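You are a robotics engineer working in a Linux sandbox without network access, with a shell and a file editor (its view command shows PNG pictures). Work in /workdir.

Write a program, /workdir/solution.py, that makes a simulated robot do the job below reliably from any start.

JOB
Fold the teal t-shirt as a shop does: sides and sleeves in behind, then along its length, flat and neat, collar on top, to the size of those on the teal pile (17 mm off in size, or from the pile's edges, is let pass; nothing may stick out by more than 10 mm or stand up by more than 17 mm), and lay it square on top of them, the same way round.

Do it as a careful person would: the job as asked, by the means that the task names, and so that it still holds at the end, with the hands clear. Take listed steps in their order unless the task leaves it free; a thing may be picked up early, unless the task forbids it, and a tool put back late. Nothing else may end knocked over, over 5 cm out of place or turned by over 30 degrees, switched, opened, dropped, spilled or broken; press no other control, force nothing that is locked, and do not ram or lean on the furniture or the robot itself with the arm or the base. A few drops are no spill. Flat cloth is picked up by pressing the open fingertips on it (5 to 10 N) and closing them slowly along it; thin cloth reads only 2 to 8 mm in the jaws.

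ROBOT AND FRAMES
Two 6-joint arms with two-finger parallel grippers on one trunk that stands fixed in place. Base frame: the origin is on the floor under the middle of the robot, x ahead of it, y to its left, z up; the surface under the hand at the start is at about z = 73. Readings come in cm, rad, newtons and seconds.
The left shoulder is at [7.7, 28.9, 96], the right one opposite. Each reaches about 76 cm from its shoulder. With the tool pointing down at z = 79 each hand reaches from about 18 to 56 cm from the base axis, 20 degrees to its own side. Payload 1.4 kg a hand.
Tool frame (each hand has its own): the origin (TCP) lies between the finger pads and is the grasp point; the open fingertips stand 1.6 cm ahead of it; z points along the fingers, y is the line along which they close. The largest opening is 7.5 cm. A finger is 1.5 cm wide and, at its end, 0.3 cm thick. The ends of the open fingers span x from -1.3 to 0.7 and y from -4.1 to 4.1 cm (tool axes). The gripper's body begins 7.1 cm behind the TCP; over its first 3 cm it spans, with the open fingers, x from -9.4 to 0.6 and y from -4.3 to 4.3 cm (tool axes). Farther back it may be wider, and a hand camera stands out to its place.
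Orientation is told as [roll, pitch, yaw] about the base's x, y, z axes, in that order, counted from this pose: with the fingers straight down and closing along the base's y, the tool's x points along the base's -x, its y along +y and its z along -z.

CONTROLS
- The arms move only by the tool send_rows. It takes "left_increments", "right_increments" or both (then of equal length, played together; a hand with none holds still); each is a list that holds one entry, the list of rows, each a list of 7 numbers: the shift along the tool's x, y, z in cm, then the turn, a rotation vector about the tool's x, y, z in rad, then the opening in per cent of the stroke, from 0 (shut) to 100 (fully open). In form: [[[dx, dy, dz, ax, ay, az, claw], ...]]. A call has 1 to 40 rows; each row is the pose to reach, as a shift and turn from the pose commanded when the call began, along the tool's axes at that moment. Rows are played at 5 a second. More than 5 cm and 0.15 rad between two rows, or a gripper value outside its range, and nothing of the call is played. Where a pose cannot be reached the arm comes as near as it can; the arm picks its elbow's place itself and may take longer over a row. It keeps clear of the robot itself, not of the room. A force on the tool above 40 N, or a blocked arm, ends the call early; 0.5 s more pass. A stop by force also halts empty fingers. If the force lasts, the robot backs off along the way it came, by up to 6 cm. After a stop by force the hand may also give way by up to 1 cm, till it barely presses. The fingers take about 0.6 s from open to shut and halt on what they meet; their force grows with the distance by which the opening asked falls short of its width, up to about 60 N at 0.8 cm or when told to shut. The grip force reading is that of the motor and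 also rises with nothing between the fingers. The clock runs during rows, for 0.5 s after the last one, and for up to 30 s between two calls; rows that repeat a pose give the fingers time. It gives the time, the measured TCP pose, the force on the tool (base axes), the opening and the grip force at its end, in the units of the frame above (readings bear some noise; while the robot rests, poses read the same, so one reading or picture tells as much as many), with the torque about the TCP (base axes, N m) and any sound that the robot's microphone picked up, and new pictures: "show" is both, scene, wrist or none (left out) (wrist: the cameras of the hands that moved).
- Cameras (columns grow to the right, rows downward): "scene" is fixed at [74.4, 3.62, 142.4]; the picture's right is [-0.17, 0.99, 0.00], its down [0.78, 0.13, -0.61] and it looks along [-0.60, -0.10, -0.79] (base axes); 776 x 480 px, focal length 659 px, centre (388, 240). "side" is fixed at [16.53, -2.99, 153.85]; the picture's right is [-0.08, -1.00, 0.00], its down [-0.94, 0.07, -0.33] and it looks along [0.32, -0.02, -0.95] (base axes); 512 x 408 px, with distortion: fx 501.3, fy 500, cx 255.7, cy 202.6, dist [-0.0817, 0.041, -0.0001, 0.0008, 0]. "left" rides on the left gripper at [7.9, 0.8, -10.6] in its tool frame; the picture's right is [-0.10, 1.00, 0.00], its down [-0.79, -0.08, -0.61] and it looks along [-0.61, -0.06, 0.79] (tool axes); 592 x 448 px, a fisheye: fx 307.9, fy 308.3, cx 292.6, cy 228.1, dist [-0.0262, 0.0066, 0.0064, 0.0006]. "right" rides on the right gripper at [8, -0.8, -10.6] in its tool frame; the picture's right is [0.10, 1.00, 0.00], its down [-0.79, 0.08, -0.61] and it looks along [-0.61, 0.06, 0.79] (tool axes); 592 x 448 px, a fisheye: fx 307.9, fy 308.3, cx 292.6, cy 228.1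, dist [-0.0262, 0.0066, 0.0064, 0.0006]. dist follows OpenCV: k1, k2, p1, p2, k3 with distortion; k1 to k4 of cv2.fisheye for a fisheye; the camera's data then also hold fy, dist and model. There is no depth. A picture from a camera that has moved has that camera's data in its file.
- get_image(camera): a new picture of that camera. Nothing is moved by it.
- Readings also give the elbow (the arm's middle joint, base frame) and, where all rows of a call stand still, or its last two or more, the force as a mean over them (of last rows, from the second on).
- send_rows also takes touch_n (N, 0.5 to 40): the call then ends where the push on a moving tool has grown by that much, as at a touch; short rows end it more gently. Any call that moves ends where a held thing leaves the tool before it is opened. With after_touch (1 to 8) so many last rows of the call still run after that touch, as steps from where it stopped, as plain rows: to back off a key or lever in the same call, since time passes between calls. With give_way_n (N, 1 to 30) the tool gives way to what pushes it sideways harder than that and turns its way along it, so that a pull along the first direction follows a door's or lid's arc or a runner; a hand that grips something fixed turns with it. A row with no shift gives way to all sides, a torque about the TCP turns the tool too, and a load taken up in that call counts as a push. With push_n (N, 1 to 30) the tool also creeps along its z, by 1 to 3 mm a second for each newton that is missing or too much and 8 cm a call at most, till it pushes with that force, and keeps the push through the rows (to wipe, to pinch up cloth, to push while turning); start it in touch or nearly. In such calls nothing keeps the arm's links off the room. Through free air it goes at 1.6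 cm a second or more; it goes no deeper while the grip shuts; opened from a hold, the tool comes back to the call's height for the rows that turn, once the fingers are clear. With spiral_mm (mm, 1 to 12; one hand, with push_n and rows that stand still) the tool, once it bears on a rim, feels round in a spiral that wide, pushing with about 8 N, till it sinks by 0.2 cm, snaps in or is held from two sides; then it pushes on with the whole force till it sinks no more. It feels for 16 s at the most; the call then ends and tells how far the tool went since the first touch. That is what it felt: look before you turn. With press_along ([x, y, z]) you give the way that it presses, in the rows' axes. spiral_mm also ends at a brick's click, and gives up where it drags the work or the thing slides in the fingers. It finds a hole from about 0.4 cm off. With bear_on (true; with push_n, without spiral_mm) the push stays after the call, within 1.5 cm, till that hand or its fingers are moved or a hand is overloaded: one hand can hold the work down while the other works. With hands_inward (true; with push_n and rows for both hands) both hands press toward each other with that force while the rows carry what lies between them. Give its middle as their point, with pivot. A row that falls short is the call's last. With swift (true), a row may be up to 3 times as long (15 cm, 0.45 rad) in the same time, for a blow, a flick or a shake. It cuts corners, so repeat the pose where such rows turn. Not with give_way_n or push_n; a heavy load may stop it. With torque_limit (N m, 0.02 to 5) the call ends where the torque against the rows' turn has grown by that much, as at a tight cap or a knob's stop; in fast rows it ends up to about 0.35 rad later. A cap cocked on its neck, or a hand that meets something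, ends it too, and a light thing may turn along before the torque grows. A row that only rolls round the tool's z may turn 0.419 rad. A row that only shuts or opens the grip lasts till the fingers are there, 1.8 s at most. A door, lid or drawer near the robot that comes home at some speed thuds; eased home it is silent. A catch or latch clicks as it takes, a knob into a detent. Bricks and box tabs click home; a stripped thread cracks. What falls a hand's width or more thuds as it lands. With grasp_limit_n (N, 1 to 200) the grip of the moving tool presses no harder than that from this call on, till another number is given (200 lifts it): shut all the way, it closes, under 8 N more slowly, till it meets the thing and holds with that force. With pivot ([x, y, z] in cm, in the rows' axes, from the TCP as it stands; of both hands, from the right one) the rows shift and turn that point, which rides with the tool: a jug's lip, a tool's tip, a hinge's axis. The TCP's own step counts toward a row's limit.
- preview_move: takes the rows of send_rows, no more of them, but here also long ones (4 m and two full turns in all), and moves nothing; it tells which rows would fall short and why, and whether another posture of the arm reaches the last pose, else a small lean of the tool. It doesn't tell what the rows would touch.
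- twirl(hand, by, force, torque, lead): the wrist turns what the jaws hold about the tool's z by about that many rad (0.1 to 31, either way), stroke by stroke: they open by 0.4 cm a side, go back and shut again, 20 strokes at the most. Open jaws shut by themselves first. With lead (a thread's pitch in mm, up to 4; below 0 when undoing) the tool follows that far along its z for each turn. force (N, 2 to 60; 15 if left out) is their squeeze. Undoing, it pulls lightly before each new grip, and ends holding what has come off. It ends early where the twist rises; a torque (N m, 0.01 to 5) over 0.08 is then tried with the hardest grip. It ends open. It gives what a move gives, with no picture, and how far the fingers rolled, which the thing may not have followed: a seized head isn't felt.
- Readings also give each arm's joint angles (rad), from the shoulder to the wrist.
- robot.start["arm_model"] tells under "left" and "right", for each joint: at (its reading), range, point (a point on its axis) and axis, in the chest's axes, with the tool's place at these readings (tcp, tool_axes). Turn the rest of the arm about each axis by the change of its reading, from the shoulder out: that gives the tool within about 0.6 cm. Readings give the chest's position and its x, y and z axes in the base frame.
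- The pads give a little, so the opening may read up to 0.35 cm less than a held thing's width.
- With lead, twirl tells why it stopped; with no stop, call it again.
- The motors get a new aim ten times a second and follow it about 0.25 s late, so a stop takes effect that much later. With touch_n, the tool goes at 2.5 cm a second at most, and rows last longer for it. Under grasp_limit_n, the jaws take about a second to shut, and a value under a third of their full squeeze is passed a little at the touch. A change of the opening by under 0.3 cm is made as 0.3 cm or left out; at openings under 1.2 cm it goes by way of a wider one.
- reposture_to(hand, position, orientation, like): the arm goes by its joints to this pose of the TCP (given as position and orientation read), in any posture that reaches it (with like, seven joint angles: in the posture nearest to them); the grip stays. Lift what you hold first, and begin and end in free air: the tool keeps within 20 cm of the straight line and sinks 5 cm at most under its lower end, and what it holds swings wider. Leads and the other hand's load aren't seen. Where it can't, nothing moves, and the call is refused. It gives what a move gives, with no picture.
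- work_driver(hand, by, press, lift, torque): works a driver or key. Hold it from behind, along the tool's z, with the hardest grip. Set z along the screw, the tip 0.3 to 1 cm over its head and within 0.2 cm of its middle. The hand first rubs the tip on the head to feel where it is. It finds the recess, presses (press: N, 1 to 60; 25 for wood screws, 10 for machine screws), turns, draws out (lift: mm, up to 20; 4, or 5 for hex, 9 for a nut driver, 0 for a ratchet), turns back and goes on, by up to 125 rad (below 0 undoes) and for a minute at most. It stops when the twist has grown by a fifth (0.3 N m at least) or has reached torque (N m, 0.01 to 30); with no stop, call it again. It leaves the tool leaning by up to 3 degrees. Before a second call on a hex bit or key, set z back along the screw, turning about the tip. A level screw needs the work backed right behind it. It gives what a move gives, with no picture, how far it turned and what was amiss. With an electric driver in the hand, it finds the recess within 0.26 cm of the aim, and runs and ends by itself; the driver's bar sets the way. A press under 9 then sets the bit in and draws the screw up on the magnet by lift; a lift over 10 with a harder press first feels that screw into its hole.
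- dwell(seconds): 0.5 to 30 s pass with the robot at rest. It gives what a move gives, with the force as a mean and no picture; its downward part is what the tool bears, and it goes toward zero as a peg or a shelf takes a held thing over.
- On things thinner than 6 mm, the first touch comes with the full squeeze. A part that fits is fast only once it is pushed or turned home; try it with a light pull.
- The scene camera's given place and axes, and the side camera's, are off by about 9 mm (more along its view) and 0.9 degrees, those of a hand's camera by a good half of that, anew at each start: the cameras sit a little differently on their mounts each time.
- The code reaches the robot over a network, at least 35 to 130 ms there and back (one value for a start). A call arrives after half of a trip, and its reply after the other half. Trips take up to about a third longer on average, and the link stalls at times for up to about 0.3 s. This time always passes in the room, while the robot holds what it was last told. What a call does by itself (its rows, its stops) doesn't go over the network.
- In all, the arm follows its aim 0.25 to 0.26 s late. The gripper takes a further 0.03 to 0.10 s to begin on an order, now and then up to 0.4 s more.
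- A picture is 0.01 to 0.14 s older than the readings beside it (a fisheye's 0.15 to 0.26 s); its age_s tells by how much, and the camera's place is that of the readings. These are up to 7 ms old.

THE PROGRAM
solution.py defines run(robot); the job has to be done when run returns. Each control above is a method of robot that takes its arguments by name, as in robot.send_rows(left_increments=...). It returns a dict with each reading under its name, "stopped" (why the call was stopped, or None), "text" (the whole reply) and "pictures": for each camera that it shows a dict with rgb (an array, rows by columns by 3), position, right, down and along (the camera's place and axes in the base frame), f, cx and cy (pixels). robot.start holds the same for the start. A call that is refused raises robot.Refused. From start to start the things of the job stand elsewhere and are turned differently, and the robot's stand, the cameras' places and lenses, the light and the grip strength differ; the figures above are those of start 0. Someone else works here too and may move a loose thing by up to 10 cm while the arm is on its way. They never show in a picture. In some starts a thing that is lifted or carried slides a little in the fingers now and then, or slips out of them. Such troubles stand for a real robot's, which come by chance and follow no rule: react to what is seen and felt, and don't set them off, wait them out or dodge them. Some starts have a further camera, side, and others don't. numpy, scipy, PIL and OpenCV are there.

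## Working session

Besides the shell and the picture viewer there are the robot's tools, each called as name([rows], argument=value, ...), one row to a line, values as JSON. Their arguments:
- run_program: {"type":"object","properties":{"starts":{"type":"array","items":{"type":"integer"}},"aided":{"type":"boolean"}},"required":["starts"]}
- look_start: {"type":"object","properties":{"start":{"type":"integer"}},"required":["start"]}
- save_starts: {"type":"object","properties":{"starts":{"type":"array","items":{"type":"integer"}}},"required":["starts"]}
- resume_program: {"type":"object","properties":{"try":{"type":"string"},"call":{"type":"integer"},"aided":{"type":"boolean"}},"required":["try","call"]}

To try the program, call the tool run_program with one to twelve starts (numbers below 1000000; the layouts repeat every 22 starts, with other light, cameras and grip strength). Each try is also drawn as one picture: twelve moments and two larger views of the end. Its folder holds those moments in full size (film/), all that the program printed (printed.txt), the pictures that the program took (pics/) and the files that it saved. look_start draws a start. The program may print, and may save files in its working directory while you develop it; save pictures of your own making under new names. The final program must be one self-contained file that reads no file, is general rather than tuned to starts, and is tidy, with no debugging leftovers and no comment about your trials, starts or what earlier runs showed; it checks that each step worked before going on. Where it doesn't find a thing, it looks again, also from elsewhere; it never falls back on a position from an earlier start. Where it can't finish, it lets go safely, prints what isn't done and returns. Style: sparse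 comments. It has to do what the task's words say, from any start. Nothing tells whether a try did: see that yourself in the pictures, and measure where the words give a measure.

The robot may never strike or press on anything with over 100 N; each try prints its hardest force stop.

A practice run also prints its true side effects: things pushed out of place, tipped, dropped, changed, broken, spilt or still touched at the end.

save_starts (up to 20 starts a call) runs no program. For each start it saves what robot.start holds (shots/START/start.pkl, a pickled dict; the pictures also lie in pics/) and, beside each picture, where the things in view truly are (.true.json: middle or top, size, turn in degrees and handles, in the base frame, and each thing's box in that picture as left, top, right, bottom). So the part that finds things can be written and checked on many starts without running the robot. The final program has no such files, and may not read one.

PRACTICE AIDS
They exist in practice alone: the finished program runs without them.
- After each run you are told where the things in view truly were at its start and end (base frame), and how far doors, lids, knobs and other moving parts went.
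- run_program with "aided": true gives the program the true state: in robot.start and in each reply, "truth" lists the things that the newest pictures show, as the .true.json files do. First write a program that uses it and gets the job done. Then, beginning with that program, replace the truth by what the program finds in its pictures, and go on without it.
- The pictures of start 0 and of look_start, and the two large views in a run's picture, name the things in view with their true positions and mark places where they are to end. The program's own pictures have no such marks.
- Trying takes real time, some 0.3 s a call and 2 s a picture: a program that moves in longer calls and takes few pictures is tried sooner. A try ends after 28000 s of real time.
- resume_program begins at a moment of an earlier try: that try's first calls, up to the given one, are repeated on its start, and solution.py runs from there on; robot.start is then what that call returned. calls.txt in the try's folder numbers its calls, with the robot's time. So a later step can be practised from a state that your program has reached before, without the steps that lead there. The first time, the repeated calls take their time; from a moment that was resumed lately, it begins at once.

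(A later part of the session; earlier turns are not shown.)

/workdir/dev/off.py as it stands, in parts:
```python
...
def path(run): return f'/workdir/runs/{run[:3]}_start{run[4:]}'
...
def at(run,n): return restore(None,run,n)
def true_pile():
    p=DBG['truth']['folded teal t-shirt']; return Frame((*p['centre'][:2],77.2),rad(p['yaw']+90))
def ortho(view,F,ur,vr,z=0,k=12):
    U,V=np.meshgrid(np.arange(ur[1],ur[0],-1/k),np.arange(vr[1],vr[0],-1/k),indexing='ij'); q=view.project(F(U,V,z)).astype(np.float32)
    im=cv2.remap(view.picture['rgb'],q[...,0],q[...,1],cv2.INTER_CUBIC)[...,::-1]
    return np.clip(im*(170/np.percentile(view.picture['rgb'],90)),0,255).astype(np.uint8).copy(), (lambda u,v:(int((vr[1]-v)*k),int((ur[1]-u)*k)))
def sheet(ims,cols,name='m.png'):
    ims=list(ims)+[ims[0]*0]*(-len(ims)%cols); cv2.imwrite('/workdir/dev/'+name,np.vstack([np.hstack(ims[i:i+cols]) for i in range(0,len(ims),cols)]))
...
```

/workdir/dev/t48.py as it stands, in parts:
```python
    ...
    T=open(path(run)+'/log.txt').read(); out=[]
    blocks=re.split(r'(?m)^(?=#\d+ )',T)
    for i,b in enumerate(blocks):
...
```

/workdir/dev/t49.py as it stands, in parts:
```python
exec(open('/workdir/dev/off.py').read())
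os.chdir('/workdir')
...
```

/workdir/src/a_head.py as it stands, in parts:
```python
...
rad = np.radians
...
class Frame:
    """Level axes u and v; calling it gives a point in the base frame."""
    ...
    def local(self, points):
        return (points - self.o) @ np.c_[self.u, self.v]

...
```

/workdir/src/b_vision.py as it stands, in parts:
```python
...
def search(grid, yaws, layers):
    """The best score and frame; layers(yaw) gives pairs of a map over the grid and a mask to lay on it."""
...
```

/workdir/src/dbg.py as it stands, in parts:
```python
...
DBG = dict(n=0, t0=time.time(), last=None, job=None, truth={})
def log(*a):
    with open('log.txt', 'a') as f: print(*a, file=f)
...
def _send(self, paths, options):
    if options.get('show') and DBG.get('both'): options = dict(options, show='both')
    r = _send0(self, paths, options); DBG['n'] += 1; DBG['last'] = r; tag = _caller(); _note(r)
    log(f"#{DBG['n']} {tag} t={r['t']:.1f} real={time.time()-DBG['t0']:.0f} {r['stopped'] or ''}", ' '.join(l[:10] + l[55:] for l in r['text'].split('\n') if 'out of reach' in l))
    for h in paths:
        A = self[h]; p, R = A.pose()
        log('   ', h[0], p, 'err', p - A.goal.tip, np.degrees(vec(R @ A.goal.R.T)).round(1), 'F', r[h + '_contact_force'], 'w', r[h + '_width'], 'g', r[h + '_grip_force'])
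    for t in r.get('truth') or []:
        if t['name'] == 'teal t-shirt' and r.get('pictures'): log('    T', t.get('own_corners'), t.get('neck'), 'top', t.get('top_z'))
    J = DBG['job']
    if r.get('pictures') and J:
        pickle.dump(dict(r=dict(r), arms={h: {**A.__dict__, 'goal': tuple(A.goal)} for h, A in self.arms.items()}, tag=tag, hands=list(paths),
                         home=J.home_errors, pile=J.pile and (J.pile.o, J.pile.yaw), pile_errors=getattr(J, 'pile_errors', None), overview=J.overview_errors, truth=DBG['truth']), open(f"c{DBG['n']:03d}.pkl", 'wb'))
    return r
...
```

```bash
cd /workdir && python3 dev/t48.py 033,034,035,036,037,038 2>&1 | tail -130
```

```text
033_25   
034_0    r outer-edge   1.1 du  2.8 ez  0.44 ev  0.05 drift -9.59 w 0.34 -> v   2.4 z 1.3 | l outer-edge   0.7 du  3.0 ez  0.42 ev -0.03 drift -10.00 w 0.40 -> v   3.0 z 1.4
034_25   r outer-edge  -0.2 du  2.4 ez -0.07 ev  0.00 drift -9.61 w 0.30 -> v   2.0 z 1.4 | l outer-edge   1.5 du  2.9 ez  0.59 ev -0.02 drift -9.34 w 0.33 -> v   1.9 z 1.6
034_48   r outer-edge   1.1 du  2.9 ez  0.36 ev -0.06 drift -9.79 w 0.34 -> v   2.9 z 1.8 | l outer-edge   0.6 du  2.9 ez  0.46 ev  0.02 drift -10.36 w 0.34 -> v   3.1 z 2.2
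034_77   r outer-edge   0.3 du  3.1 ez  0.25 ev -0.11 drift -9.62 w 0.35 -> v   2.1 z 1.5 | l outer-edge   1.2 du  2.8 ez  0.41 ev -0.30 drift -9.21 w 0.38 -> v   3.6 z 2.6
034_100  r outer-edge   0.4 du  3.4 ez -0.19 ev -0.12 drift -9.06 w 0.43 -> v   1.5 z 2.4 | l outer-edge   1.4 du  3.1 ez  0.31 ev  0.11 drift -2.48 w 0.34 -> v   2.7 z 1.3
034_129  r outer-edge   0.7 du  2.7 ez  0.79 ev -0.45 drift -9.20 w 0.43 -> v   5.3 z 2.5 | l outer-edge   0.2 du  3.2 ez  0.26 ev -0.15 drift -8.58 w 0.38 -> v   1.9 z 1.1
034_149  r outer-edge   0.3 du  3.3 ez  0.18 ev -0.18 drift -2.53 w 0.36 -> v   1.4 z 1.4 | l outer-edge   1.4 du  3.0 ez  0.31 ev  0.00 drift -9.54 w 0.40 -> v   2.4 z 1.9
034_175  r outer-edge   1.0 du  3.0 ez  0.41 ev  0.05 drift -9.61 w 0.36 -> v   3.8 z 1.6 | l outer-edge   0.7 du  2.9 ez  0.40 ev -0.17 drift -10.47 w 0.38 -> v   2.6 z 1.3
034_184  r outer-edge   0.0 du  2.8 ez  0.23 ev -0.59 drift -9.28 w 0.30 -> v   0.7 z 1.8 | l outer-edge   0.9 du  3.1 ez  0.17 ev -0.13 drift -8.72 w 0.35 -> v   3.3 z 2.0
034_207  r outer-edge   1.1 du  3.1 ez  0.23 ev  0.02 drift -9.90 w 0.33 -> v   1.4 z 2.2 | l outer-edge   0.6 du  3.4 ez  0.19 ev -0.10 drift -8.78 w 0.36 -> v   2.8 z 2.4
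034_235  r outer-edge   0.9 du  2.7 ez  0.36 ev -0.21 drift -9.66 w 0.34 -> v   2.0 z 1.7 | l outer-edge  -0.3 du  3.0 ez -0.19 ev -0.56 drift -8.23 w 0.31 -> v   2.0 z 1.6
034_247  r outer-edge   0.3 du  2.8 ez  0.35 ev -0.39 drift -9.03 w 0.35 -> v   1.8 z 1.5 | l outer-edge   0.8 du  3.2 ez  0.30 ev -0.11 drift -2.52 w 0.35 -> v   1.7 z 1.7
035_2    r outer-edge   0.4 du  2.4 ez  0.36 ev -0.44 drift -0.62 w 0.37 -> v   2.6 z 1.7 | l outer-edge   1.3 du  3.4 ez  0.42 ev  0.05 drift -0.77 w 0.48 -> v   2.6 z 1.5
035_20   r outer-edge   1.1 du  2.9 ez  0.33 ev -0.03 drift -0.90 w 0.53 -> v   2.8 z 2.3 | l outer-edge   0.8 du  3.1 ez  0.29 ev  0.02 drift -0.97 w 0.40 -> v   3.4 z 1.6
035_45   
035_72   r outer-edge   1.3 du  2.7 ez  0.59 ev -0.05 drift -0.09 w 0.37 -> v   4.1 z 3.0 | l outer-edge  -0.2 du  3.4 ez  0.24 ev -0.41 drift -0.26 w 0.34 -> v   3.0 z 1.5
035_73   r outer-edge   1.5 du  3.1 ez  0.46 ev  0.31 drift -1.14 w 0.36 -> v   2.8 z 1.6 | l outer-edge   0.1 du  2.5 ez  0.15 ev -0.48 drift -0.54 w 0.52 -> v   2.8 z 1.8
035_76   r outer-edge   1.3 du  3.1 ez  0.46 ev  0.08 drift -0.65 w 0.44 -> v   2.0 z 1.5 | l outer-edge   0.8 du  3.1 ez  0.43 ev -0.11 drift -1.05 w 0.39 -> v   3.3 z 1.3
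035_77   r outer-edge   0.3 du  2.9 ez  0.27 ev -0.10 drift -0.85 w 0.48 -> v   2.2 z 1.5 | l outer-edge   1.4 du  3.0 ez  0.54 ev -0.15 drift -0.07 w 0.54 -> v   3.5 z 2.0
035_79   r outer-edge   0.9 du  2.8 ez  0.33 ev -0.07 drift -0.83 w 0.35 -> v   3.5 z 1.7 | l outer-edge   1.0 du  3.1 ez  0.40 ev -0.21 drift -0.61 w 0.53 -> v   3.2 z 1.7
035_100  r outer-edge  -0.1 du  3.0 ez -0.22 ev -0.56 drift -0.95 w 0.62 -> v   2.4 z 1.5 | l outer-edge   1.2 du  3.0 ez  0.33 ev -0.00 drift -1.12 w 0.37 -> v   2.1 z 1.5
035_124  r outer-edge   0.5 du  3.0 ez  0.39 ev -0.18 drift -0.91 w 0.34 -> v   1.6 z 1.6 | l outer-edge   0.7 du  2.9 ez  0.20 ev -0.19 drift -0.74 w 0.38 -> v   2.8 z 1.9
035_126  r outer-edge   0.5 du  2.8 ez  0.21 ev -0.13 drift -0.86 w 0.39 -> v   2.6 z 1.4 | l outer-edge   0.3 du  2.8 ez  0.37 ev -0.43 drift -0.52 w 0.55 -> v   0.7 z 1.6
035_128  --
036_2    r outer-edge   0.5 du  2.5 ez  0.24 ev -0.33 drift -0.77 w 0.52 -> v   1.9 z 1.5 | l outer-edge   0.6 du  2.8 ez  0.45 ev -0.33 drift -0.07 w 0.44 -> v   1.8 z 1.3
036_45   r outer-edge   0.3 du  2.8 ez  0.23 ev -0.16 drift -0.76 w 0.50 -> v   1.6 z 1.6 | l outer-edge   0.9 du  2.9 ez  0.51 ev -0.05 drift -0.68 w 0.50 -> v   2.7 z 2.0
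036_73   r outer-edge   1.4 du  2.9 ez  0.46 ev  0.18 drift -1.05 w 0.40 -> v   2.6 z 1.7 | l outer-edge   0.5 du  2.7 ez  0.18 ev -0.10 drift -0.71 w 0.56 -> v   1.1 z 1.4
036_77   r outer-edge   0.3 du  3.0 ez  0.27 ev -0.09 drift -0.74 w 0.35 -> v   1.9 z 1.4 | l outer-edge   1.2 du  2.9 ez  0.46 ev -0.35 drift -0.58 w 0.35 -> v   2.0 z 1.8
036_124  r outer-edge   0.6 du  3.1 ez  0.33 ev -0.13 drift -0.88 w 0.38 -> v   1.6 z 1.5 | l outer-edge   1.0 du  3.4 ez  0.39 ev  0.01 drift  0.09 w 0.46 -> v   3.1 z 1.8
036_128  r outer-edge   0.7 du  3.9 ez  0.03 ev  0.04 drift -1.16 w 0.51 -> v   2.9 z 2.5 | l outer-edge   0.5 du  2.5 ez  0.43 ev -0.44 drift  0.47 w 0.51 -> v   1.7 z 2.4
036_269  r outer-edge   0.6 du  3.2 ez  0.44 ev -0.14 drift -0.39 w 0.35 -> v   1.5 z 1.5 | l outer-edge   0.7 du  3.1 ez  0.29 ev -0.35 drift -0.51 w 0.50 -> v   2.7 z 1.8
036_272  r outer-edge   0.0 du  3.0 ez  0.34 ev -0.63 drift  0.29 w 0.62 -> v   0.8 z 1.1 | l outer-edge   0.6 du  2.7 ez  0.29 ev -0.36 drift  0.17 w 0.40 -> v   2.0 z 1.8
036_277  r outer-edge   1.1 du  2.9 ez  0.24 ev -0.10 drift -0.85 w 0.48 -> v   3.2 z 2.3 | l outer-edge   1.4 du  2.9 ez  0.46 ev  0.11 drift -1.09 w 0.42 -> v   3.4 z 1.2
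036_281  r outer-edge   0.4 du  3.2 ez  0.13 ev  0.04 drift -1.24 w 0.48 -> v   2.0 z 1.4 | l outer-edge   1.0 du  2.8 ez  0.24 ev -0.26 drift -0.55 w 0.41 -> v   2.5 z 1.0
036_283  r outer-edge   1.0 du  2.8 ez  0.77 ev -0.21 drift  0.10 w 0.38 -> v   0.7 z 2.5 | l outer-edge   0.2 du  3.1 ez  0.42 ev -0.39 drift -0.26 w 0.59 -> v   3.3 z 2.1
036_285  r outer-edge   0.7 du  2.9 ez  0.34 ev -0.21 drift -0.62 w 0.35 -> v   1.8 z 1.6 | l outer-edge   0.9 du  3.0 ez  0.42 ev -0.04 drift -0.75 w 0.35 -> v   3.1 z 1.8
037_286  r outer-edge   1.4 du  2.9 ez  0.47 ev  0.35 drift -0.96 w 0.35 -> v   3.2 z 2.1 | l outer-edge   0.7 du  3.0 ez  0.49 ev -0.16 drift -0.47 w 0.40 -> v   1.9 z 1.9
037_289  r outer-edge  -0.3 du  2.5 ez -0.11 ev -0.09 drift -0.82 w 0.38 -> v   2.6 z 1.2 | l outer-edge   1.6 du  3.2 ez  0.63 ev  0.05 drift -0.57 w 0.45 -> v   3.7 z 2.5
037_290  r outer-edge   1.2 du  2.9 ez  0.41 ev -0.02 drift -1.03 w 0.36 -> v   3.3 z 2.0 | l outer-edge   0.5 du  3.2 ez  0.42 ev -0.07 drift -0.57 w 0.41 -> v   3.1 z 2.8
037_292  r outer-edge   0.6 du  2.6 ez  0.63 ev -0.59 drift  0.28 w 0.40 -> v   5.3 z 2.5 | l outer-edge  -0.3 du  3.1 ez  0.20 ev -0.31 drift -0.48 w 0.34 -> v   2.2 z 1.3
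037_293  r outer-edge   1.5 du  3.1 ez  0.50 ev  0.22 drift -1.00 w 0.38 -> v   3.5 z 1.4 | l outer-edge   0.5 du  3.0 ez  0.24 ev  0.03 drift -0.95 w 0.38 -> v   2.5 z 1.4
037_295  r outer-edge   0.9 du  2.7 ez  0.23 ev -0.18 drift -0.96 w 0.55 -> v   1.5 z 1.6 | l outer-edge   0.4 du  3.3 ez  0.13 ev -0.13 drift -0.52 w 0.48 -> v   1.9 z 1.6
037_296  r outer-edge   1.6 du  3.4 ez  0.53 ev  0.17 drift -0.99 w 0.95 -> v   4.0 z 1.7 | l outer-edge   0.8 du  3.3 ez  0.45 ev  0.09 drift -0.74 w 0.40 -> v   2.7 z 1.6
037_297  r outer-edge   0.2 du  2.8 ez  0.30 ev -0.18 drift -0.80 w 0.35 -> v   1.9 z 1.5 | l outer-edge   1.5 du  3.2 ez  0.46 ev -0.06 drift -0.71 w 0.42 -> v   3.2 z 2.5
037_298  r outer-edge   0.1 du  2.9 ez -0.19 ev -0.44 drift -0.89 w 0.37 -> v   1.6 z 1.6 | l outer-edge   1.4 du  2.9 ez  0.35 ev  0.14 drift -0.92 w 0.34 -> v   3.3 z 2.6
037_301  r outer-edge   1.2 du  2.8 ez  0.39 ev  0.10 drift -1.03 w 0.35 -> v   2.2 z 1.8 | l outer-edge  -0.1 du  3.0 ez -0.11 ev -0.50 drift -0.86 w 0.59 -> v   2.0 z 1.7
037_302  r outer-edge   0.4 du  2.8 ez  0.27 ev -0.25 drift -0.44 w 0.52 -> v   2.2 z 1.9 | l outer-edge   0.8 du  3.2 ez  0.46 ev  0.04 drift -0.90 w 0.44 -> v   2.0 z 1.7
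037_306  r outer-edge   0.9 du  2.8 ez  0.18 ev -0.15 drift -0.96 w 0.36 -> v   2.2 z 2.6 | l outer-edge   1.1 du  3.1 ez  0.34 ev  0.18 drift -0.97 w 0.51 -> v   3.4 z 1.5
038_2    r outer-edge   0.8 du  2.6 ez  0.28 ev -0.15 drift -1.02 w 0.52 -> v   2.6 z 1.7 | l outer-edge   0.8 du  2.8 ez  0.34 ev -0.19 drift -0.88 w 0.55 -> v   1.6 z 2.1
038_128  r outer-edge   0.4 du  3.2 ez  0.10 ev -0.32 drift -0.97 w 0.51 -> v   0.3 z 2.4 | l outer-edge   0.6 du  2.7 ez  0.42 ev -0.37 drift  0.36 w 0.39 -> v   4.6 z 3.4
038_129  r outer-edge   0.7 du  2.8 ez  0.82 ev -0.35 drift  0.21 w 0.38 -> v   2.5 z 2.4 | l outer-edge   0.4 du  3.4 ez  0.30 ev -0.12 drift -0.83 w 0.35 -> v   3.3 z 1.6
038_272  r outer-edge   0.4 du  3.1 ez  0.25 ev -0.21 drift -0.69 w 0.50 -> v   1.1 z 1.9 | l outer-edge   0.8 du  3.2 ez  0.20 ev -0.11 drift -0.61 w 0.37 -> v   1.8 z 1.4
038_286  r outer-edge   1.2 du  2.8 ez  0.47 ev  0.18 drift -0.97 w 0.40 -> v   2.5 z 1.7 | l outer-edge   0.7 du  3.2 ez  0.53 ev -0.06 drift -0.35 w 0.40 -> v   1.9 z 1.2
038_289  r outer-edge  -0.5 du  2.4 ez -0.07 ev -0.60 drift -0.66 w 0.49 -> v   1.0 z 1.2 | l outer-edge   1.5 du  3.2 ez  0.59 ev -0.09 drift -0.48 w 0.35 -> v   0.9 z 2.3
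038_290  r outer-edge   0.4 du  3.0 ez  0.60 ev -0.57 drift  0.24 w 0.48 -> v  -0.5 z 2.6 | l outer-edge   0.7 du  2.9 ez  0.43 ev  0.07 drift -0.86 w 0.41 -> v   2.8 z 1.2
038_292  r outer-edge   0.6 du  2.7 ez  0.63 ev -0.62 drift  0.37 w 0.51 -> v   6.9 z 1.1 | l outer-edge  -0.6 du  3.0 ez -0.13 ev -0.35 drift -0.62 w 0.46 -> v   1.6 z 1.3
038_295  r outer-edge   0.8 du  2.7 ez  0.18 ev -0.45 drift -0.88 w 1.11 -> v   1.7 z 1.7 | l outer-edge  -0.9 du  3.3 ez  0.28 ev -0.66 drift  0.68 w 0.40 -> v   2.4 z 2.6
038_296  r outer-edge   1.3 du  3.2 ez  0.45 ev  0.01 drift -0.93 w 0.35 -> v   2.4 z 1.8 | l outer-edge   0.9 du  3.5 ez  0.51 ev  0.20 drift -0.95 w 0.50 -> v   4.6 z 1.7
038_297  r outer-edge   0.2 du  2.9 ez  0.28 ev -0.20 drift -0.70 w 0.35 -> v   1.8 z 1.6 | l outer-edge   1.6 du  3.3 ez  0.49 ev -0.02 drift -0.66 w 0.35 -> v   1.9 z 2.0
038_306  r outer-edge   1.0 du  2.8 ez  0.25 ev  0.01 drift -0.97 w 0.51 -> v   1.1 z 2.1 | l outer-edge   0.8 du  2.9 ez  0.29 ev  0.09 drift -0.97 w 0.36 -> v   2.0 z 1.5
```

```bash
cd /workdir && grep -n -A3 -e '^#.* fold_side' -e '^#.* pinch' runs/038_start292/log.txt | grep -v '^--' | cut -c1-200 | sed -n 1,50p; echo; grep -n -A3 -e '^#.* fold_side' -e '^#.* pinch' runs/038_start306/log.txt | grep -v '^--' | cut -c1-200 | sed -n 1,32p
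```

```text
35:#6 fold_side t=18.3 real=62  
36-    l [59.68 22.99 75.61] err [-0.15 -0.03 -0.09] [ 0.1  0.5 -0.1] F [1.3, -1.0, 3.5] w 4.5 g 0.0
37-    r [30.16 14.72 75.9 ] err [-0.27  0.29  0.2 ] [0.6 0.2 0.3] F [-7.8, -11.9, 0.2] w 4.54 g 0.2
38-    T [[27.3, -17.0, 73.2], [27.3, 15.6, 73.2], [62.1, 24.4, 73.3], [60.1, -25.6, 73.1]] [70.5, -1.0, 73.2] top 74.7
47:#7 pinch t=21.2 real=87  
48-    l [59.04 23.22 72.75] err [-0.46  0.17 -0.65] [ 0.1  0.7 -0.1] F [-0.3, 0.8, 9.3] w 4.5 g 0.0
49-    r [29.96 13.99 73.68] err [-0.18 -0.62  0.63] [-1.   0.9 -0.2] F [-1.2, -6.0, 14.4] w 4.51 g 0.0
50:#8 pinch t=23.2 real=113  
51-    l [59.1  22.88 72.76] err [-0.4  -0.17 -0.62] [-0.3  0.7 -0.4] F [-8.9, 2.1, 9.1] w 2.98 g 0.2
52-    r [30.05 14.43 73.86] err [-0.09 -0.18  0.51] [-0.3  0.3 -0.4] F [7.7, 9.6, 7.8] w 2.91 g 1.0
53:#9 pinch t=25.6 real=146  
54-    l [59.13 22.78 72.75] err [-0.38 -0.27 -0.62] [-0.4  0.4 -0.6] F [2.1, -0.2, 8.9] w 1.42 g 0.0
55-    r [30.03 14.4  73.86] err [-0.11 -0.21  0.52] [-0.3  0.3 -0.4] F [-1.3, -2.2, 7.1] w 1.33 g 2.5
56:#10 pinch t=32.7 real=232  
57-    l [59.12 22.85 72.67] err [-0.38 -0.2  -0.69] [ 0.1  0.4 -0.6] F [-1.5, -0.4, 8.1] w 0.29 g 9.9
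58-    r [30.08 14.36 73.83] err [-0.06 -0.24  0.51] [-0.5  0.  -0.3] F [-4.2, -5.5, 7.7] w 0.51 g 5.3
59:#11 pinch t=34.3 real=251  
60-    l [58.94 20.71 73.82] err [-0.54 -0.09 -0.74] [-0.1  1.2 -0.2] F [-11.4, 3.0, -0.1] w 0.29 g 8.6
61-    r [29.99 12.08 74.38] err [-0.12 -0.28 -0.46] [-0.5 -0.   0.3] F [2.1, 6.3, -2.5] w 0.43 g 11.7
62:#12 fold_side t=38.3 real=289  
63-    l [59.15 -1.46 74.79] err [-0.25  0.21 -0.01] [ 0.2  0.8 -0.1] F [-12.6, 6.9, 2.3] w 0.27 g 9.8
64-    r [30.18  5.81 75.73] err [0.01 0.22 0.3 ] [ 0.6 -0.4  0. ] F [0.2, 1.2, 4.8] w 0.42 g 11.3
65:#13 fold_side t=40.5 real=311  
66-    l [57.59 -5.   77.61] err [ 0.23 -0.35 -0.19] [-0.7 -0.6 -0.4] F [14.2, -7.8, -2.9] w 1.57 g 0.0
67-    r [30.23  1.39 78.21] err [0.1 0.1 0.1] [ 0.6 -0.8  0.5] F [3.6, 5.0, -5.3] w 1.62 g 0.0
68-#14 go_home t=43.7 real=321  
79:#15 fold_side t=48.4 real=329  
80-    r [ 59.6  -22.78  75.61] err [-0.25 -0.   -0.09] [-0.4  0.4  0.2] F [-0.4, 1.4, 2.7] w 4.5 g 0.0
81-    l [ 30.94 -16.36  75.95] err [-0.44 -0.1   0.25] [-3.4 -1.2 -0.6] F [-5.6, 12.7, 0.1] w 4.51 g 0.0
82-    T [[27.9, -18.0, 73.2], [27.1, 5.6, 74.1], [60.0, -4.9, 75.8], [60.7, -24.5, 73.2]] [69.1, 0.9, 73.2] top 76.4
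91:#16 pinch t=51.3 real=346  
92-    l [ 30.92 -15.19  73.17] err [-0.06  0.35 -0.13] [0.8 0.1 0.4] F [2.0, -4.3, 12.2] w 4.51 g 0.4
93-    r [ 59.48 -22.36  73.71] err [0.02 0.06 0.36] [-0.1  0.1  0.1] F [6.1, 0.8, 12.9] w 4.5 g 0.1
94:#17 pinch t=53.3 real=363  
95-    l [ 30.87 -15.1   73.18] err [-0.12  0.44 -0.1 ] [1.  0.3 0.5] F [-3.6, 5.1, 12.5] w 2.85 g 1.0
96-    r [ 59.37 -22.    73.82] err [-0.09  0.42  0.31] [1.  0.3 0.6] F [8.5, 2.2, 8.7] w 3.06 g 0.0
97:#18 pinch t=59.9 real=417  
98-    l [ 30.75 -14.71  73.15] err [-0.23  0.83 -0.13] [1.7 0.7 0.6] F [-3.7, 4.2, 13.0] w 1.34 g 1.9
99-    r [ 59.24 -21.72  73.78] err [-0.21  0.7   0.27] [1.9 0.3 0.9] F [3.4, 0.6, 7.5] w 1.54 g 0.4
100:#19 pinch t=61.9 real=439  
101-    l [ 30.79 -14.57  73.18] err [-0.2   0.97 -0.08] [1.9 0.8 0.7] F [3.5, -5.6, 12.5] w 0.46 g 11.7
102-    r [ 59.23 -21.66  73.78] err [-0.22  0.76  0.29] [2.1 0.4 1.1] F [0.0, -0.4, 8.7] w 0.43 g 10.2
103:#20 pinch t=63.1 real=451  
104-    l [ 30.87 -13.    74.08] err [-0.02  0.29 -0.38] [0.8 0.3 0.1] F [6.4, -13.5, -2.6] w 0.38 g 8.1
105-    r [ 59.66 -19.95  75.48] err [0.3  0.22 0.61] [ 0.8 -0.7  0.2] F [-4.4, -1.9, -2.5] w 0.43 g 9.5
106:#21 fold_side t=67.1 real=492  
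107-    r [59.    2.69 76.04] err [-0.18 -0.06  0.37] [0.  0.3 0. ] F [-11.6, -8.8, 3.2] w 0.43 g 8.8
108-    l [30.13 -6.29 74.66] err [-0.14  0.18 -0.14] [ 0.4 -0.2 -0. ] F [-0.6, -1.7, 4.2] w 0.38 g 8.2
109:#22 fold_side t=69.3 real=514  
110-    r [56.77  5.63 78.33] err [-0.28 -0.02 -0.33] [-0.2  0.5  0.3] F [12.5, 7.3, -2.3] w 1.63 g 0.1

35:#6 fold_side t=18.5 real=58  
36-    l [58.71 24.04 75.55] err [ 0.05  0.03 -0.15] [-0.1  0.3 -0.3] F [0.2, -0.4, 1.8] w 4.5 g 0.1
37-    r [29.96 15.1  75.86] err [-0.47  0.21  0.16] [0.5 0.3 0.2] F [-8.3, -15.5, 0.9] w 4.53 g 0.1
38-    T [[27.6, -16.0, 73.2], [27.0, 16.4, 73.2], [60.1, 26.1, 73.1], [62.5, -24.2, 73.2]] [70.3, 1.4, 73.2] top 74.1
47:#7 pinch t=21.2 real=80  
48-    l [57.91 24.12 73.16] err [-0.33 -0.07 -0.19] [-0.3  0.9  0.1] F [7.2, -0.3, 12.7] w 4.5 g 0.1
49-    r [29.82 15.14 73.35] err [-0.14  0.01  0.25] [-0.1  0.3  0.1] F [4.2, 6.3, 13.4] w 4.5 g 0.1
50:#8 pinch t=23.3 real=106  
51-    l [57.89 23.58 73.07] err [-0.35 -0.61 -0.26] [-1.5  0.8  0.3] F [2.5, 0.7, 12.0] w 2.97 g 0.1
52-    r [29.77 14.81 73.39] err [-0.19 -0.32  0.18] [-0.8  0.3 -0.2] F [4.8, 6.4, 8.6] w 3.06 g 0.1
53:#9 pinch t=26.1 real=144  
54-    l [58.04 23.3  73.1 ] err [-0.2  -0.89 -0.22] [-1.7  0.5  0.4] F [6.8, -1.2, 11.8] w 1.32 g 0.2
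55-    r [29.68 14.31 73.42] err [-0.28 -0.81  0.22] [-1.9  0.3 -0.2] F [-4.5, -10.2, 9.9] w 1.41 g 0.9
56:#10 pinch t=27.9 real=171 stopped in row 2 (right hand): the held thing left the tool; the commanded pose is now the measured one 
57-    l [58.2  23.22 73.36] err [-0.05 -0.96  0.05] [-1.6  0.1  0.4] F [-0.6, 1.2, 2.5] w 0.54 g 0.6
58-    r [29.71 14.17 73.63] err [-0.25 -0.95  0.45] [-2.1  0.4 -0.3] F [-1.1, -2.4, 2.7] w 0.51 g 2.7
59:#11 pinch t=29.6 real=197  
60-    l [58.1  23.47 73.2 ] err [-0.14 -0.72 -0.11] [-1.2  0.3 -0.1] F [-2.1, -2.3, 8.1] w 0.36 g 9.5
61-    r [29.71 14.4  73.45] err [-0.25 -0.72  0.26] [-1.9  0.5  0.5] F [-8.3, -14.7, 11.2] w 0.36 g 8.9
62:#12 pinch t=30.8 real=211  
63-    l [57.8  21.64 74.21] err [-0.51 -0.3  -0.31] [-0.5  0.9 -0.1] F [-3.8, 2.1, -2.1] w 0.36 g 9.5
64-    r [29.85 12.48 73.91] err [-0.18 -0.4  -0.6 ] [-1.1  0.2 -0. ] F [7.5, 13.7, -2.2] w 0.36 g 8.3
65:#13 fold_side t=34.7 real=251  
66-    l [59.23 -0.51 74.77] err [-0.36 -0.08 -0.03] [-0.4  0.7 -0. ] F [-10.7, 8.3, 3.0] w 0.36 g 9.4
67-    r [30.02  5.54 74.76] err [-0.07 -0.07 -0.3 ] [-0.3 -0.2 -0.4] F [-0.4, 1.3, 5.0] w 0.33 g 8.6
68:#14 fold_side t=36.9 real=272  
69-    l [57.46 -3.68 77.06] err [-0.22 -0.19 -0.74] [-0.3  0.4 -0.1] F [13.2, -8.8, -2.4] w 1.65 g 0.1
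70-    r [30.52  1.38 77.94] err [0.3  0.07 0.02] [ 0.1 -1.4 -0.1] F [5.0, 4.0, -4.5] w 1.65 g 0.0
71-#15 go_home t=40.1 real=281  
82:#16 fold_side t=44.5 real=288  
83-    r [ 60.15 -22.3   75.41] err [-0.3  -0.14 -0.29] [-0.5  0.4  0.1] F [1.5, 1.6, 3.3] w 4.5 g 0.0
84-    l [ 30.88 -15.59  75.81] err [-0.31 -0.33  0.11] [-0.5  0.6 -0.1] F [-7.9, 14.7, 0.0] w 4.5 g 0.1
```

```bash
cd /workdir && cat > dev/t50.py <<'E'
exec(open('/workdir/dev/off.py').read())
# hem corners after each side fold: ortho from the home views
ims=[]
for run in sum((runs(r) for r in sys.argv[1].split(',')),[]):
    T=open(path(run)+'/log.txt').read(); blocks=re.split(r'(?m)^(?=#\d+ )',T)
    for st in sys.argv[2].split(','):
        b=[b for b in blocks if f'FIT find_shirt {st}' in b]
        if not b: continue
        n=int(b[0].split()[0][1:]); J=at(run,n); t=DBG['truth']['teal t-shirt']
        m=re.search(r'FIT find_shirt \w+ \[(.*?)\] (\S+)',b[0]); F=Frame([float(x) for x in m.group(1).split()],rad(float(m.group(2))))
        for v in J.views:
            im,f=ortho(v,F,(-5,20),(-13,13),1.,14); cv2.putText(im,run+f" #{n}",(4,14),0,0.5,(0,255,255),1)
            for x in F.local(np.array(t['own_corners'][:2])): cv2.circle(im,f(*x),3,(0,0,255),-1)
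            ims.append(im)
sheet(ims,4)
E
python3 dev/t50.py 038_292,037_292,038_128,038_306 half,strip
```

```text
(no output)
```

View /workdir/dev/m.png

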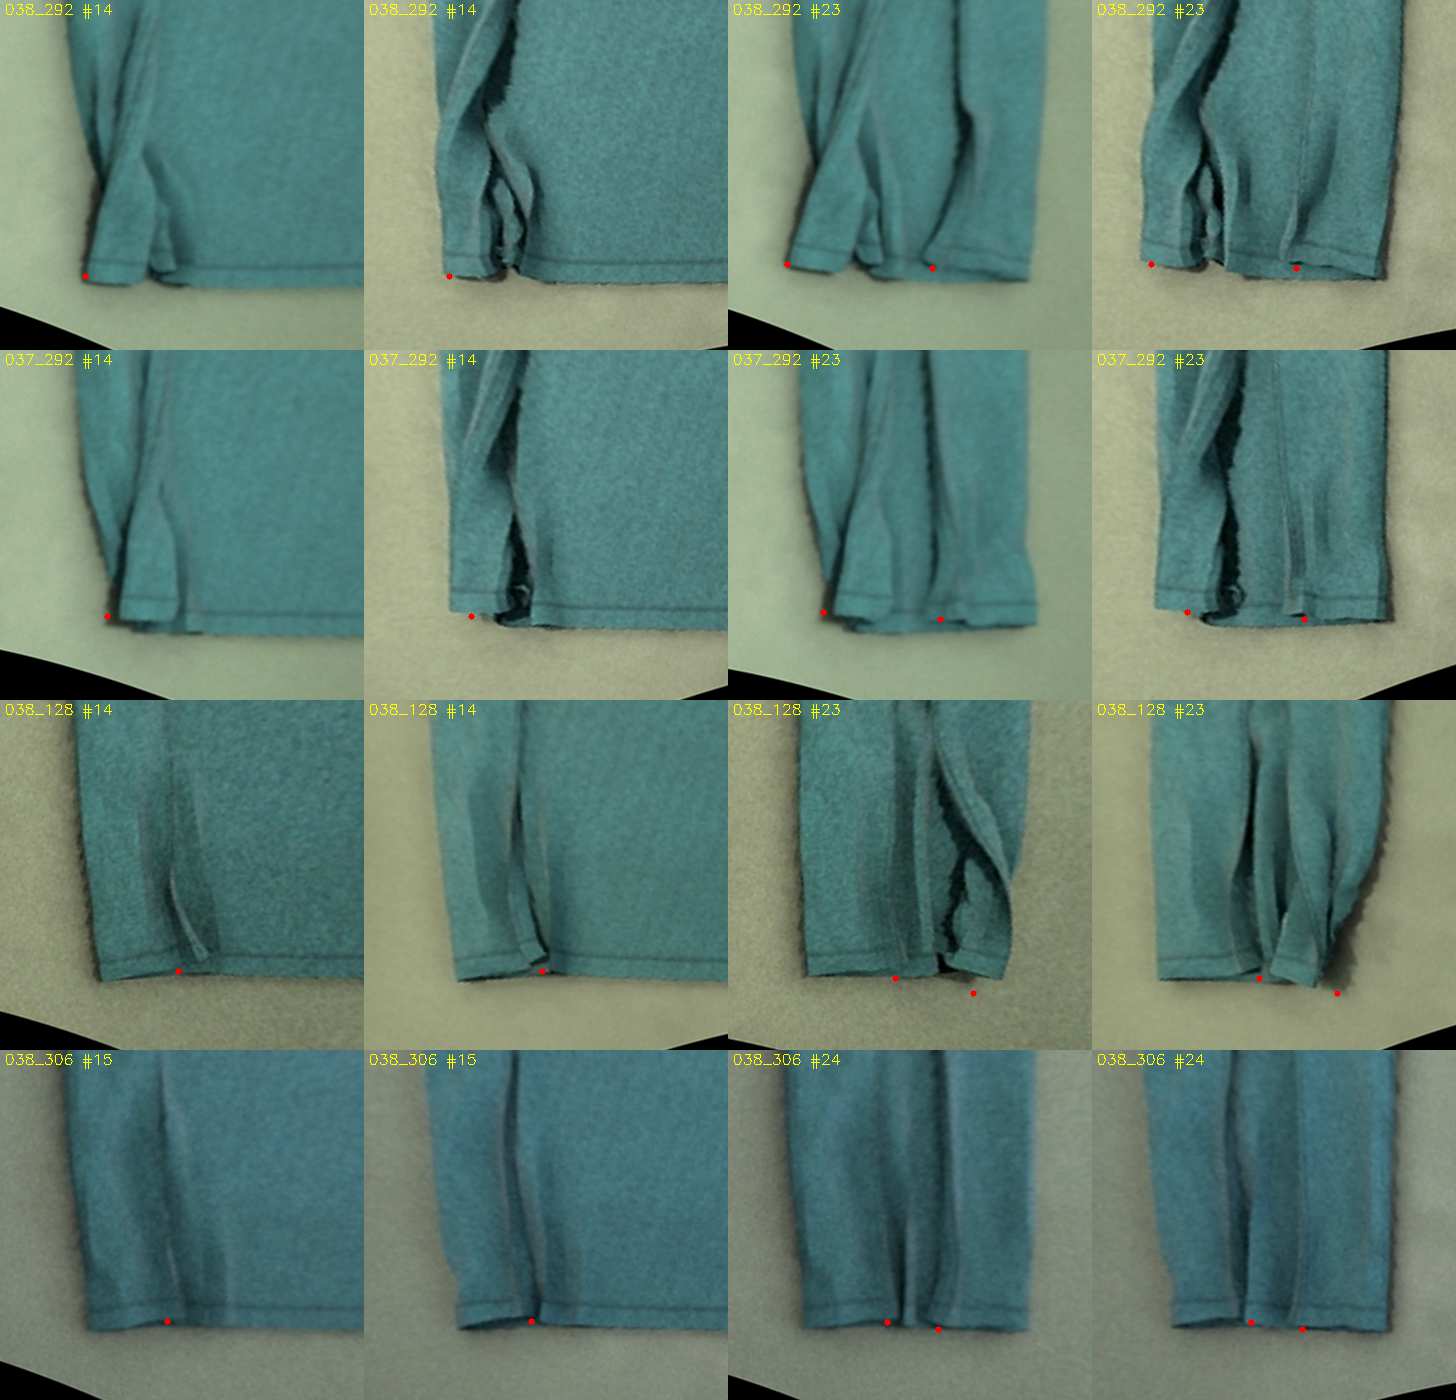

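```bash
cd /workdir && python3 dev/t38.py 036,037,038 2>&1 | cut -c1-170; cat dev/t47.py; python3 dev/t47.py 038 2>&1 | cut -c1-220
```

```text
036_2 before [ 10.6 -28. ] -29(-29 -28) after [-1.1  0.7] yaw 4.6 (side 4.8 end 4.3) corner [-12.1   8.5] pile [-0.1  0.1] 1.0 P [36. 42.] 0 bulge 0.0
036_45 before [  8.3 -26.1] -32(-33 -31) after [-1.4 -0.2] yaw -0.8 (side -1.7 end 0.5) corner [-12.   9.] pile [-0.1  0.1] 0.0 P [48. 39.] 5 bulge 0.0
036_73 before [  5.  -26.8] -32(-32 -32) after [-1.6  0.2] yaw -2.8 (side -3.0 end -2.6) corner [-11.5   9.7] pile [-0.1  0. ] 0.0 P [49. 40.] 18 bulge 0.0
036_77 before [  3.8 -27.6] -39(-40 -39) after [-1.5  0.5] yaw -0.1 (side -0.0 end -0.3) corner [-11.2   9.6] pile [-0.1  0.3] 1.0 P [53. 46.] 15 bulge 0.7
036_124 before [  9.9 -27. ] -38(-39 -37) after [-1.5 -0.5] yaw -1.7 (side -2.0 end -1.2) corner [-11.3   8.5] pile [0. 0.] 0.0 P [46. 40.] 353 bulge 0.7
036_128 before [  9.9 -25.1] -31(-33 -30) after [-0.3 -0.3] yaw -3.1 (side -3.5 end -2.5) corner [-10.2   9. ] pile [-0.   0.1] 0.0 P [44. 48.] 331 bulge 0.7
036_269 before [  9.9 -26.9] -31(-32 -29) after [-0.7 -0.1] yaw -0.0 (side -0.4 end 0.5) corner [-10.7   8.5] pile [-0.   0.1] 0.0 P [47. 45.] 331 bulge 0.0
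036_272 before [ 10.  -25.5] -28(-28 -28) after [-1.2 -0.6] yaw -2.7 (side -3.0 end -2.3) corner [-10.3   8.5] pile [-0.2  0.2] 1.0 P [39. 30.] 7 bulge 0.7
036_277 before [  8.4 -25.8] -28(-29 -27) after [-2.1  0.1] yaw -0.8 (side -1.0 end -0.7) corner [-11.5   9.4] pile [0. 0.] 1.0 P [44. 42.] 27 bulge 0.0
036_281 before [ 10.  -25.5] -28(-28 -29) after [-0.4 -0.4] yaw -0.9 (side -0.2 end -1.7) corner [-10.    8.9] pile [-0.   0.1] 0.0 P [42. 56.] 339 bulge 0.7
036_283 before [  9.8 -26.8] -30(-30 -29) after [-2.  -0.2] yaw -1.0 (side -1.2 end -0.9) corner [-11.6   8.6] pile [-0.1  0.1] 0.0 P [34. 49.] 31 bulge 0.0
036_285 before [ 10.3 -26.4] -29(-30 -28) after [-1.2  0.4] yaw -0.3 (side -0.7 end 0.3) corner [-11.8   9. ] pile [0. 0.] 0.0 P [45. 47.] 339 bulge 0.7
037_286 before [ 10.6 -26.7] -32(-32 -31) after [-0.3 -1.1] yaw -4.2 (side -4.4 end -3.9) corner [-9.5  8.2] pile [0. 0.] 0.0 P [44. 37.] 342 bulge 0.0
037_289 before [ 11.  -25.9] -38(-39 -36) after [-1.1  0.6] yaw 1.9 (side 1.4 end 2.6) corner [-11.6   9. ] pile [0. 0.] 0.0 P [32. 32.] 8 bulge 0.0
037_290 before [  9.7 -28.1] -32(-32 -33) after [-0.8 -1.8] yaw -5.1 (side -5.2 end -5.0) corner [-9.4  8.2] pile [0. 0.] 0.0 P [40. 60.] 18 bulge 0.0
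037_292 before [  6.9 -27.2] -35(-34 -37) after [-2.1 -0.5] yaw -6.4 (side -5.2 end -7.8) corner [-9.9  8.4] pile [0. 0.] 0.0 P [47. 41.] 12 bulge 0.0
037_293 before [  6.1 -26.4] -31(-31 -31) after [-1.9 -0.6] yaw -0.8 (side -0.3 end -1.3) corner [-12.1   8.3] pile [-0.1  0. ] 0.0 P [49. 40.] 18 bulge 0.0
037_295 before [  8.5 -27.8] -32(-32 -30) after [-1.7 -0.3] yaw -1.7 (side -1.2 end -2.4) corner [-11.7   8.5] pile [0. 0.] 0.0 P [31. 45.] 5 bulge 0.0
037_296 before [  9.7 -26.5] -32(-33 -32) after [-0.5 -1. ] yaw -4.1 (side -4.4 end -3.8) corner [-10.1   9. ] pile [0. 0.] 0.0 P [41. 60.] 2 bulge 0.0
037_297 before [  4.1 -26.7] -31(-32 -31) after [-1.3  0.6] yaw -2.0 (side -1.8 end -2.2) corner [-11.1   9.4] pile [-0.1  0.1] 0.0 P [53. 46.] 15 bulge 0.0
037_298 before [  4.6 -26.2] -36(-35 -36) after [-2.  0.] yaw -2.0 (side -1.6 end -2.5) corner [-12.3   9. ] pile [0. 0.] 0.0 P [51. 47.] 19 bulge 0.0
037_301 before [  6.3 -28. ] -34(-34 -34) after [-1.6  0.5] yaw -2.3 (side -1.8 end -2.9) corner [-11.2  10. ] pile [-0.1  0.1] 0.0 P [49. 42.] 9 bulge 0.0
037_302 before [ 10.6 -27.9] -31(-31 -30) after [-1.8 -0.3] yaw -1.7 (side -1.7 end -1.8) corner [-11.4   8.5] pile [0. 0.] 0.0 P [34. 36.] 0 bulge 0.0
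037_306 before [  8.6 -26.4] -31(-32 -29) after [-1.2  0.4] yaw 3.0 (side 2.2 end 4.1) corner [-11.9   8.8] pile [0.  0.1] 0.0 P [38. 42.] 19 bulge 0.0
038_2 before [ 10.1 -27.8] -29(-29 -29) after [-0.3 -0.1] yaw 1.2 (side 0.4 end 2.3) corner [-11.4   8. ] pile [0. 0.] 0.0 P [36. 42.] 0 bulge 2.7
038_128 before [  9.8 -24.6] -30(-30 -29) after [ 1.2 -0.5] yaw 3.6 (side 2.6 end 5.0) corner [-9.5  7.2] pile [-0.   0.1] 0.0 P [44. 48.] 331 bulge 2.7
038_129 before [  8.8 -27.7] -30(-32 -29) after [-0.5  0.3] yaw 4.7 (side 3.8 end 5.8) corner [-10.4   8.8] pile [-0.2  0.2] 1.0 P [34. 49.] 31 bulge 2.7
038_272 before [  8.5 -26.2] -28(-29 -26) after [-1.8  0.6] yaw 1.3 (side 2.2 end 0.2) corner [-12.5   9. ] pile [-0.3  0.6] 3.0 P [39. 30.] 7 bulge 2.7
038_286 before [ 10.5 -26.3] -29(-30 -28) after [-1. -1.] yaw -2.4 (side -2.9 end -1.9) corner [-11.1   8.2] pile [0. 0.] 0.0 P [44. 37.] 342 bulge 2.7
038_289 before [ 10.6 -25.3] -34(-34 -32) after [-1.5  0.2] yaw -1.8 (side -2.3 end -1.1) corner [-11.5   8.9] pile [0. 0.] 0.0 P [32. 32.] 8 bulge 2.7
038_290 before [  9.  -26.4] -28(-28 -27) after [-0.7 -0.4] yaw -0.7 (side -1.5 end 0.2) corner [-10.8   8.7] pile [0. 0.] 0.0 P [40. 60.] 18 bulge 2.7
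038_292 before [  5.9 -29.8] -34(-35 -32) after [-0.4 -0.4] yaw 0.0 (side -1.5 end 1.8) corner [-10.1   8.6] pile [0. 0.] 0.0 P [47. 41.] 12 bulge 2.7
038_295 before [  8.8 -28.4] -38(-38 -40) after [-0.2  0.3] yaw 0.1 (side 0.4 end -0.2) corner [-9.8  9.5] pile [0. 0.] 0.0 P [31. 45.] 5 bulge 2.7
038_296 before [  9.7 -26.6] -32(-33 -31) after [ 0.5 -0.9] yaw -1.9 (side -2.1 end -1.7) corner [-9.1  8.5] pile [0. 0.] 0.0 P [41. 60.] 2 bulge 2.7
038_297 before [  4.6 -27.6] -37(-39 -35) after [-0.6  0.2] yaw -1.9 (side -2.4 end -1.2) corner [-10.1   9.2] pile [-0.1  0.2] 1.0 P [53. 46.] 15 bulge 2.7
038_306 before [  8.4 -26.6] -30(-30 -29) after [-0.6 -0. ] yaw 1.6 (side 1.5 end 1.7) corner [-11.1   8.5] pile [-0.1  0.3] 1.0 P [38. 42.] 19 bulge 2.7
exec(open('/workdir/dev/off.py').read())
import ast
exec(open('/workdir/dev/t38.py').read().split('for run in')[0].split('import ast')[1])
for run in sum((runs(r) for r in sys.argv[1].split(',')),[]):
    T=open(path(run)+'/log.txt').read(); tw=[int(n) for n in re.findall(r'^#(\d+) (?:tow|draw)',T,re.M)]
    if not tw: continue
    hs=calls(run,'hover'); b=[n for n in hs if n<tw[0]][-1]; a=[n for n in hs if n>tw[0]]
    if not a: continue
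    J=at(run,b); Q=true_pile(); P=J.pile; t=DBG['truth']['teal t-shirt']; m0,th0,s0,e0,c0=rigid(Q.local(np.array(t['corners'])))
    J=at(run,a[0]); t=DBG['truth']['teal t-shirt']; m,th,s,e,c=rigid(Q.local(np.array(t['corners']))); neck=Q.local(np.array(t['neck'])); com=Q.local(np.array(t['centre']))
    w=np.array(ast.literal_eval(re.search(r'^WAY 1 (.*)',T,re.M).group(1)))
    L={int(n):(np.array(p.split(),float),np.array(er.split(),float),ast.literal_eval(F),float(ww)) for n,p,er,F,ww in re.findall(r'^#(\d+) .*\n +l \[(.*?)\] err \[(.*?)\].* F (\[.*?\]) w (\S+)',T,re.M)}
    n0=tw[0]; n1=[n for n in tw if n<a[0]][-2]
    pin0=Frame((*w[0],0),rad(th0)).local(np.r_[c0[3],0]); end=Frame((*w[-1],0),rad(th)).local(np.r_[c[3],0])
    print(run.ljust(8),'w',[L[n][3] for n in range(n0-2,n1+1)],'corner-pin',pin0.round(1),'corner-end',end.round(1),'end',w[-1],'err',(L[n1][1]@np.c_[P.u,P.v,UP]).round(1),'pileerr',Q.local(P.o).round(1),'com',com.round(1),'neckv %.1f'%neck[1],'yaw %.1f'%th)
038_2    w [1.18, 0.85, 0.85, 0.85] corner-pin [-2.3  2.9] corner-end [-2.3  0.7] end [-9.1  7.3] err [ 0.3 -0.4  0. ] pileerr [-0.2 -0.1] com [-1.1 -0.2] neckv 0.1 yaw 1.2
038_128  w [1.21, 0.94, 0.9, 0.9] corner-pin [-4.3  3.1] corner-end [-0.6  0. ] end [-8.9  7.2] err [ 0.5 -0.9  0.1] pileerr [-0.8  1. ] com [ 0.6 -0.5] neckv 0.6 yaw 3.6
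038_129  w [0.51, 0.65, 0.65, 0.62] corner-pin [-2.8  2.2] corner-end [-1.9  1.3] end [-8.4  7.7] err [ 0.2 -0.3  0.3] pileerr [-0.4 -0.3] com [-0.9  0.1] neckv 0.0 yaw 4.7
038_272  w [0.53, 0.53, 0.53, 0.5] corner-pin [-3.2  2.3] corner-end [-2.2  1. ] end [-10.3   8. ] err [ 0.  -0.3  0.1] pileerr [-0.2 -0.2] com [-2.8 -0.1] neckv 0.7 yaw 1.3
038_286  w [0.8, 0.75, 0.75, 0.75] corner-pin [-2.4  3. ] corner-end [-1.6  0.7] end [-9.5  7.4] err [ 0.3 -0.6 -0.1] pileerr [-0.1  0.1] com [-1.6 -1.3] neckv -2.3 yaw -2.4
038_289  w [0.73, 0.63, 0.63, 0.59] corner-pin [-3.2  3.1] corner-end [-2.   1.6] end [-9.5  7.2] err [ 0.4 -0.3  0.2] pileerr [-0.3 -0.1] com [-2.2  0.2] neckv 0.3 yaw -1.8
038_290  w [0.96, 0.67, 0.65, 0.65] corner-pin [-3.   2.4] corner-end [-1.9  1.1] end [-9.   7.6] err [-0.  -0.5  0.3] pileerr [ 0.1 -0. ] com [-0.9 -0.5] neckv -0.6 yaw -0.7
038_292  w [0.88, 0.74, 0.61, 0.69] corner-pin [-1.9  2.3] corner-end [-1.8  1.6] end [-8.3  7. ] err [ 0.2 -0.4  0.2] pileerr [ 0.4 -0.4] com [-1.  -0.5] neckv -0.3 yaw 0.0
038_295  w [1.05, 0.63, 0.63, 0.63] corner-pin [-2.   1.9] corner-end [-1.4  1.8] end [-8.4  7.7] err [ 0.3 -0.5  0.2] pileerr [-0.2 -0.7] com [-0.8  0.3] neckv -0.7 yaw 0.1
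038_296  w [0.78, 0.72, 0.68, 0.65] corner-pin [-3.2  2.8] corner-end [-0.2  0.5] end [-8.9  8. ] err [ 0.9 -0.7  0. ] pileerr [0.1 0.5] com [ 0.3 -1. ] neckv -1.9 yaw -1.9
038_297  w [0.81, 0.64, 0.64, 0.62] corner-pin [-3.   2.8] corner-end [-1.4  1.1] end [-8.7  8.1] err [ 0.7 -0.4  0.5] pileerr [0.4 0.6] com [-1.3 -0.5] neckv 0.5 yaw -1.9
038_306  w [0.51, 0.69, 0.69, 0.69] corner-pin [-3.3  2.6] corner-end [-1.9  0.6] end [-9.2  7.9] err [ 0.2 -0.5  0.1] pileerr [-0.1  0.3] com [-1.1 -0.1] neckv 1.0 yaw 1.6
```

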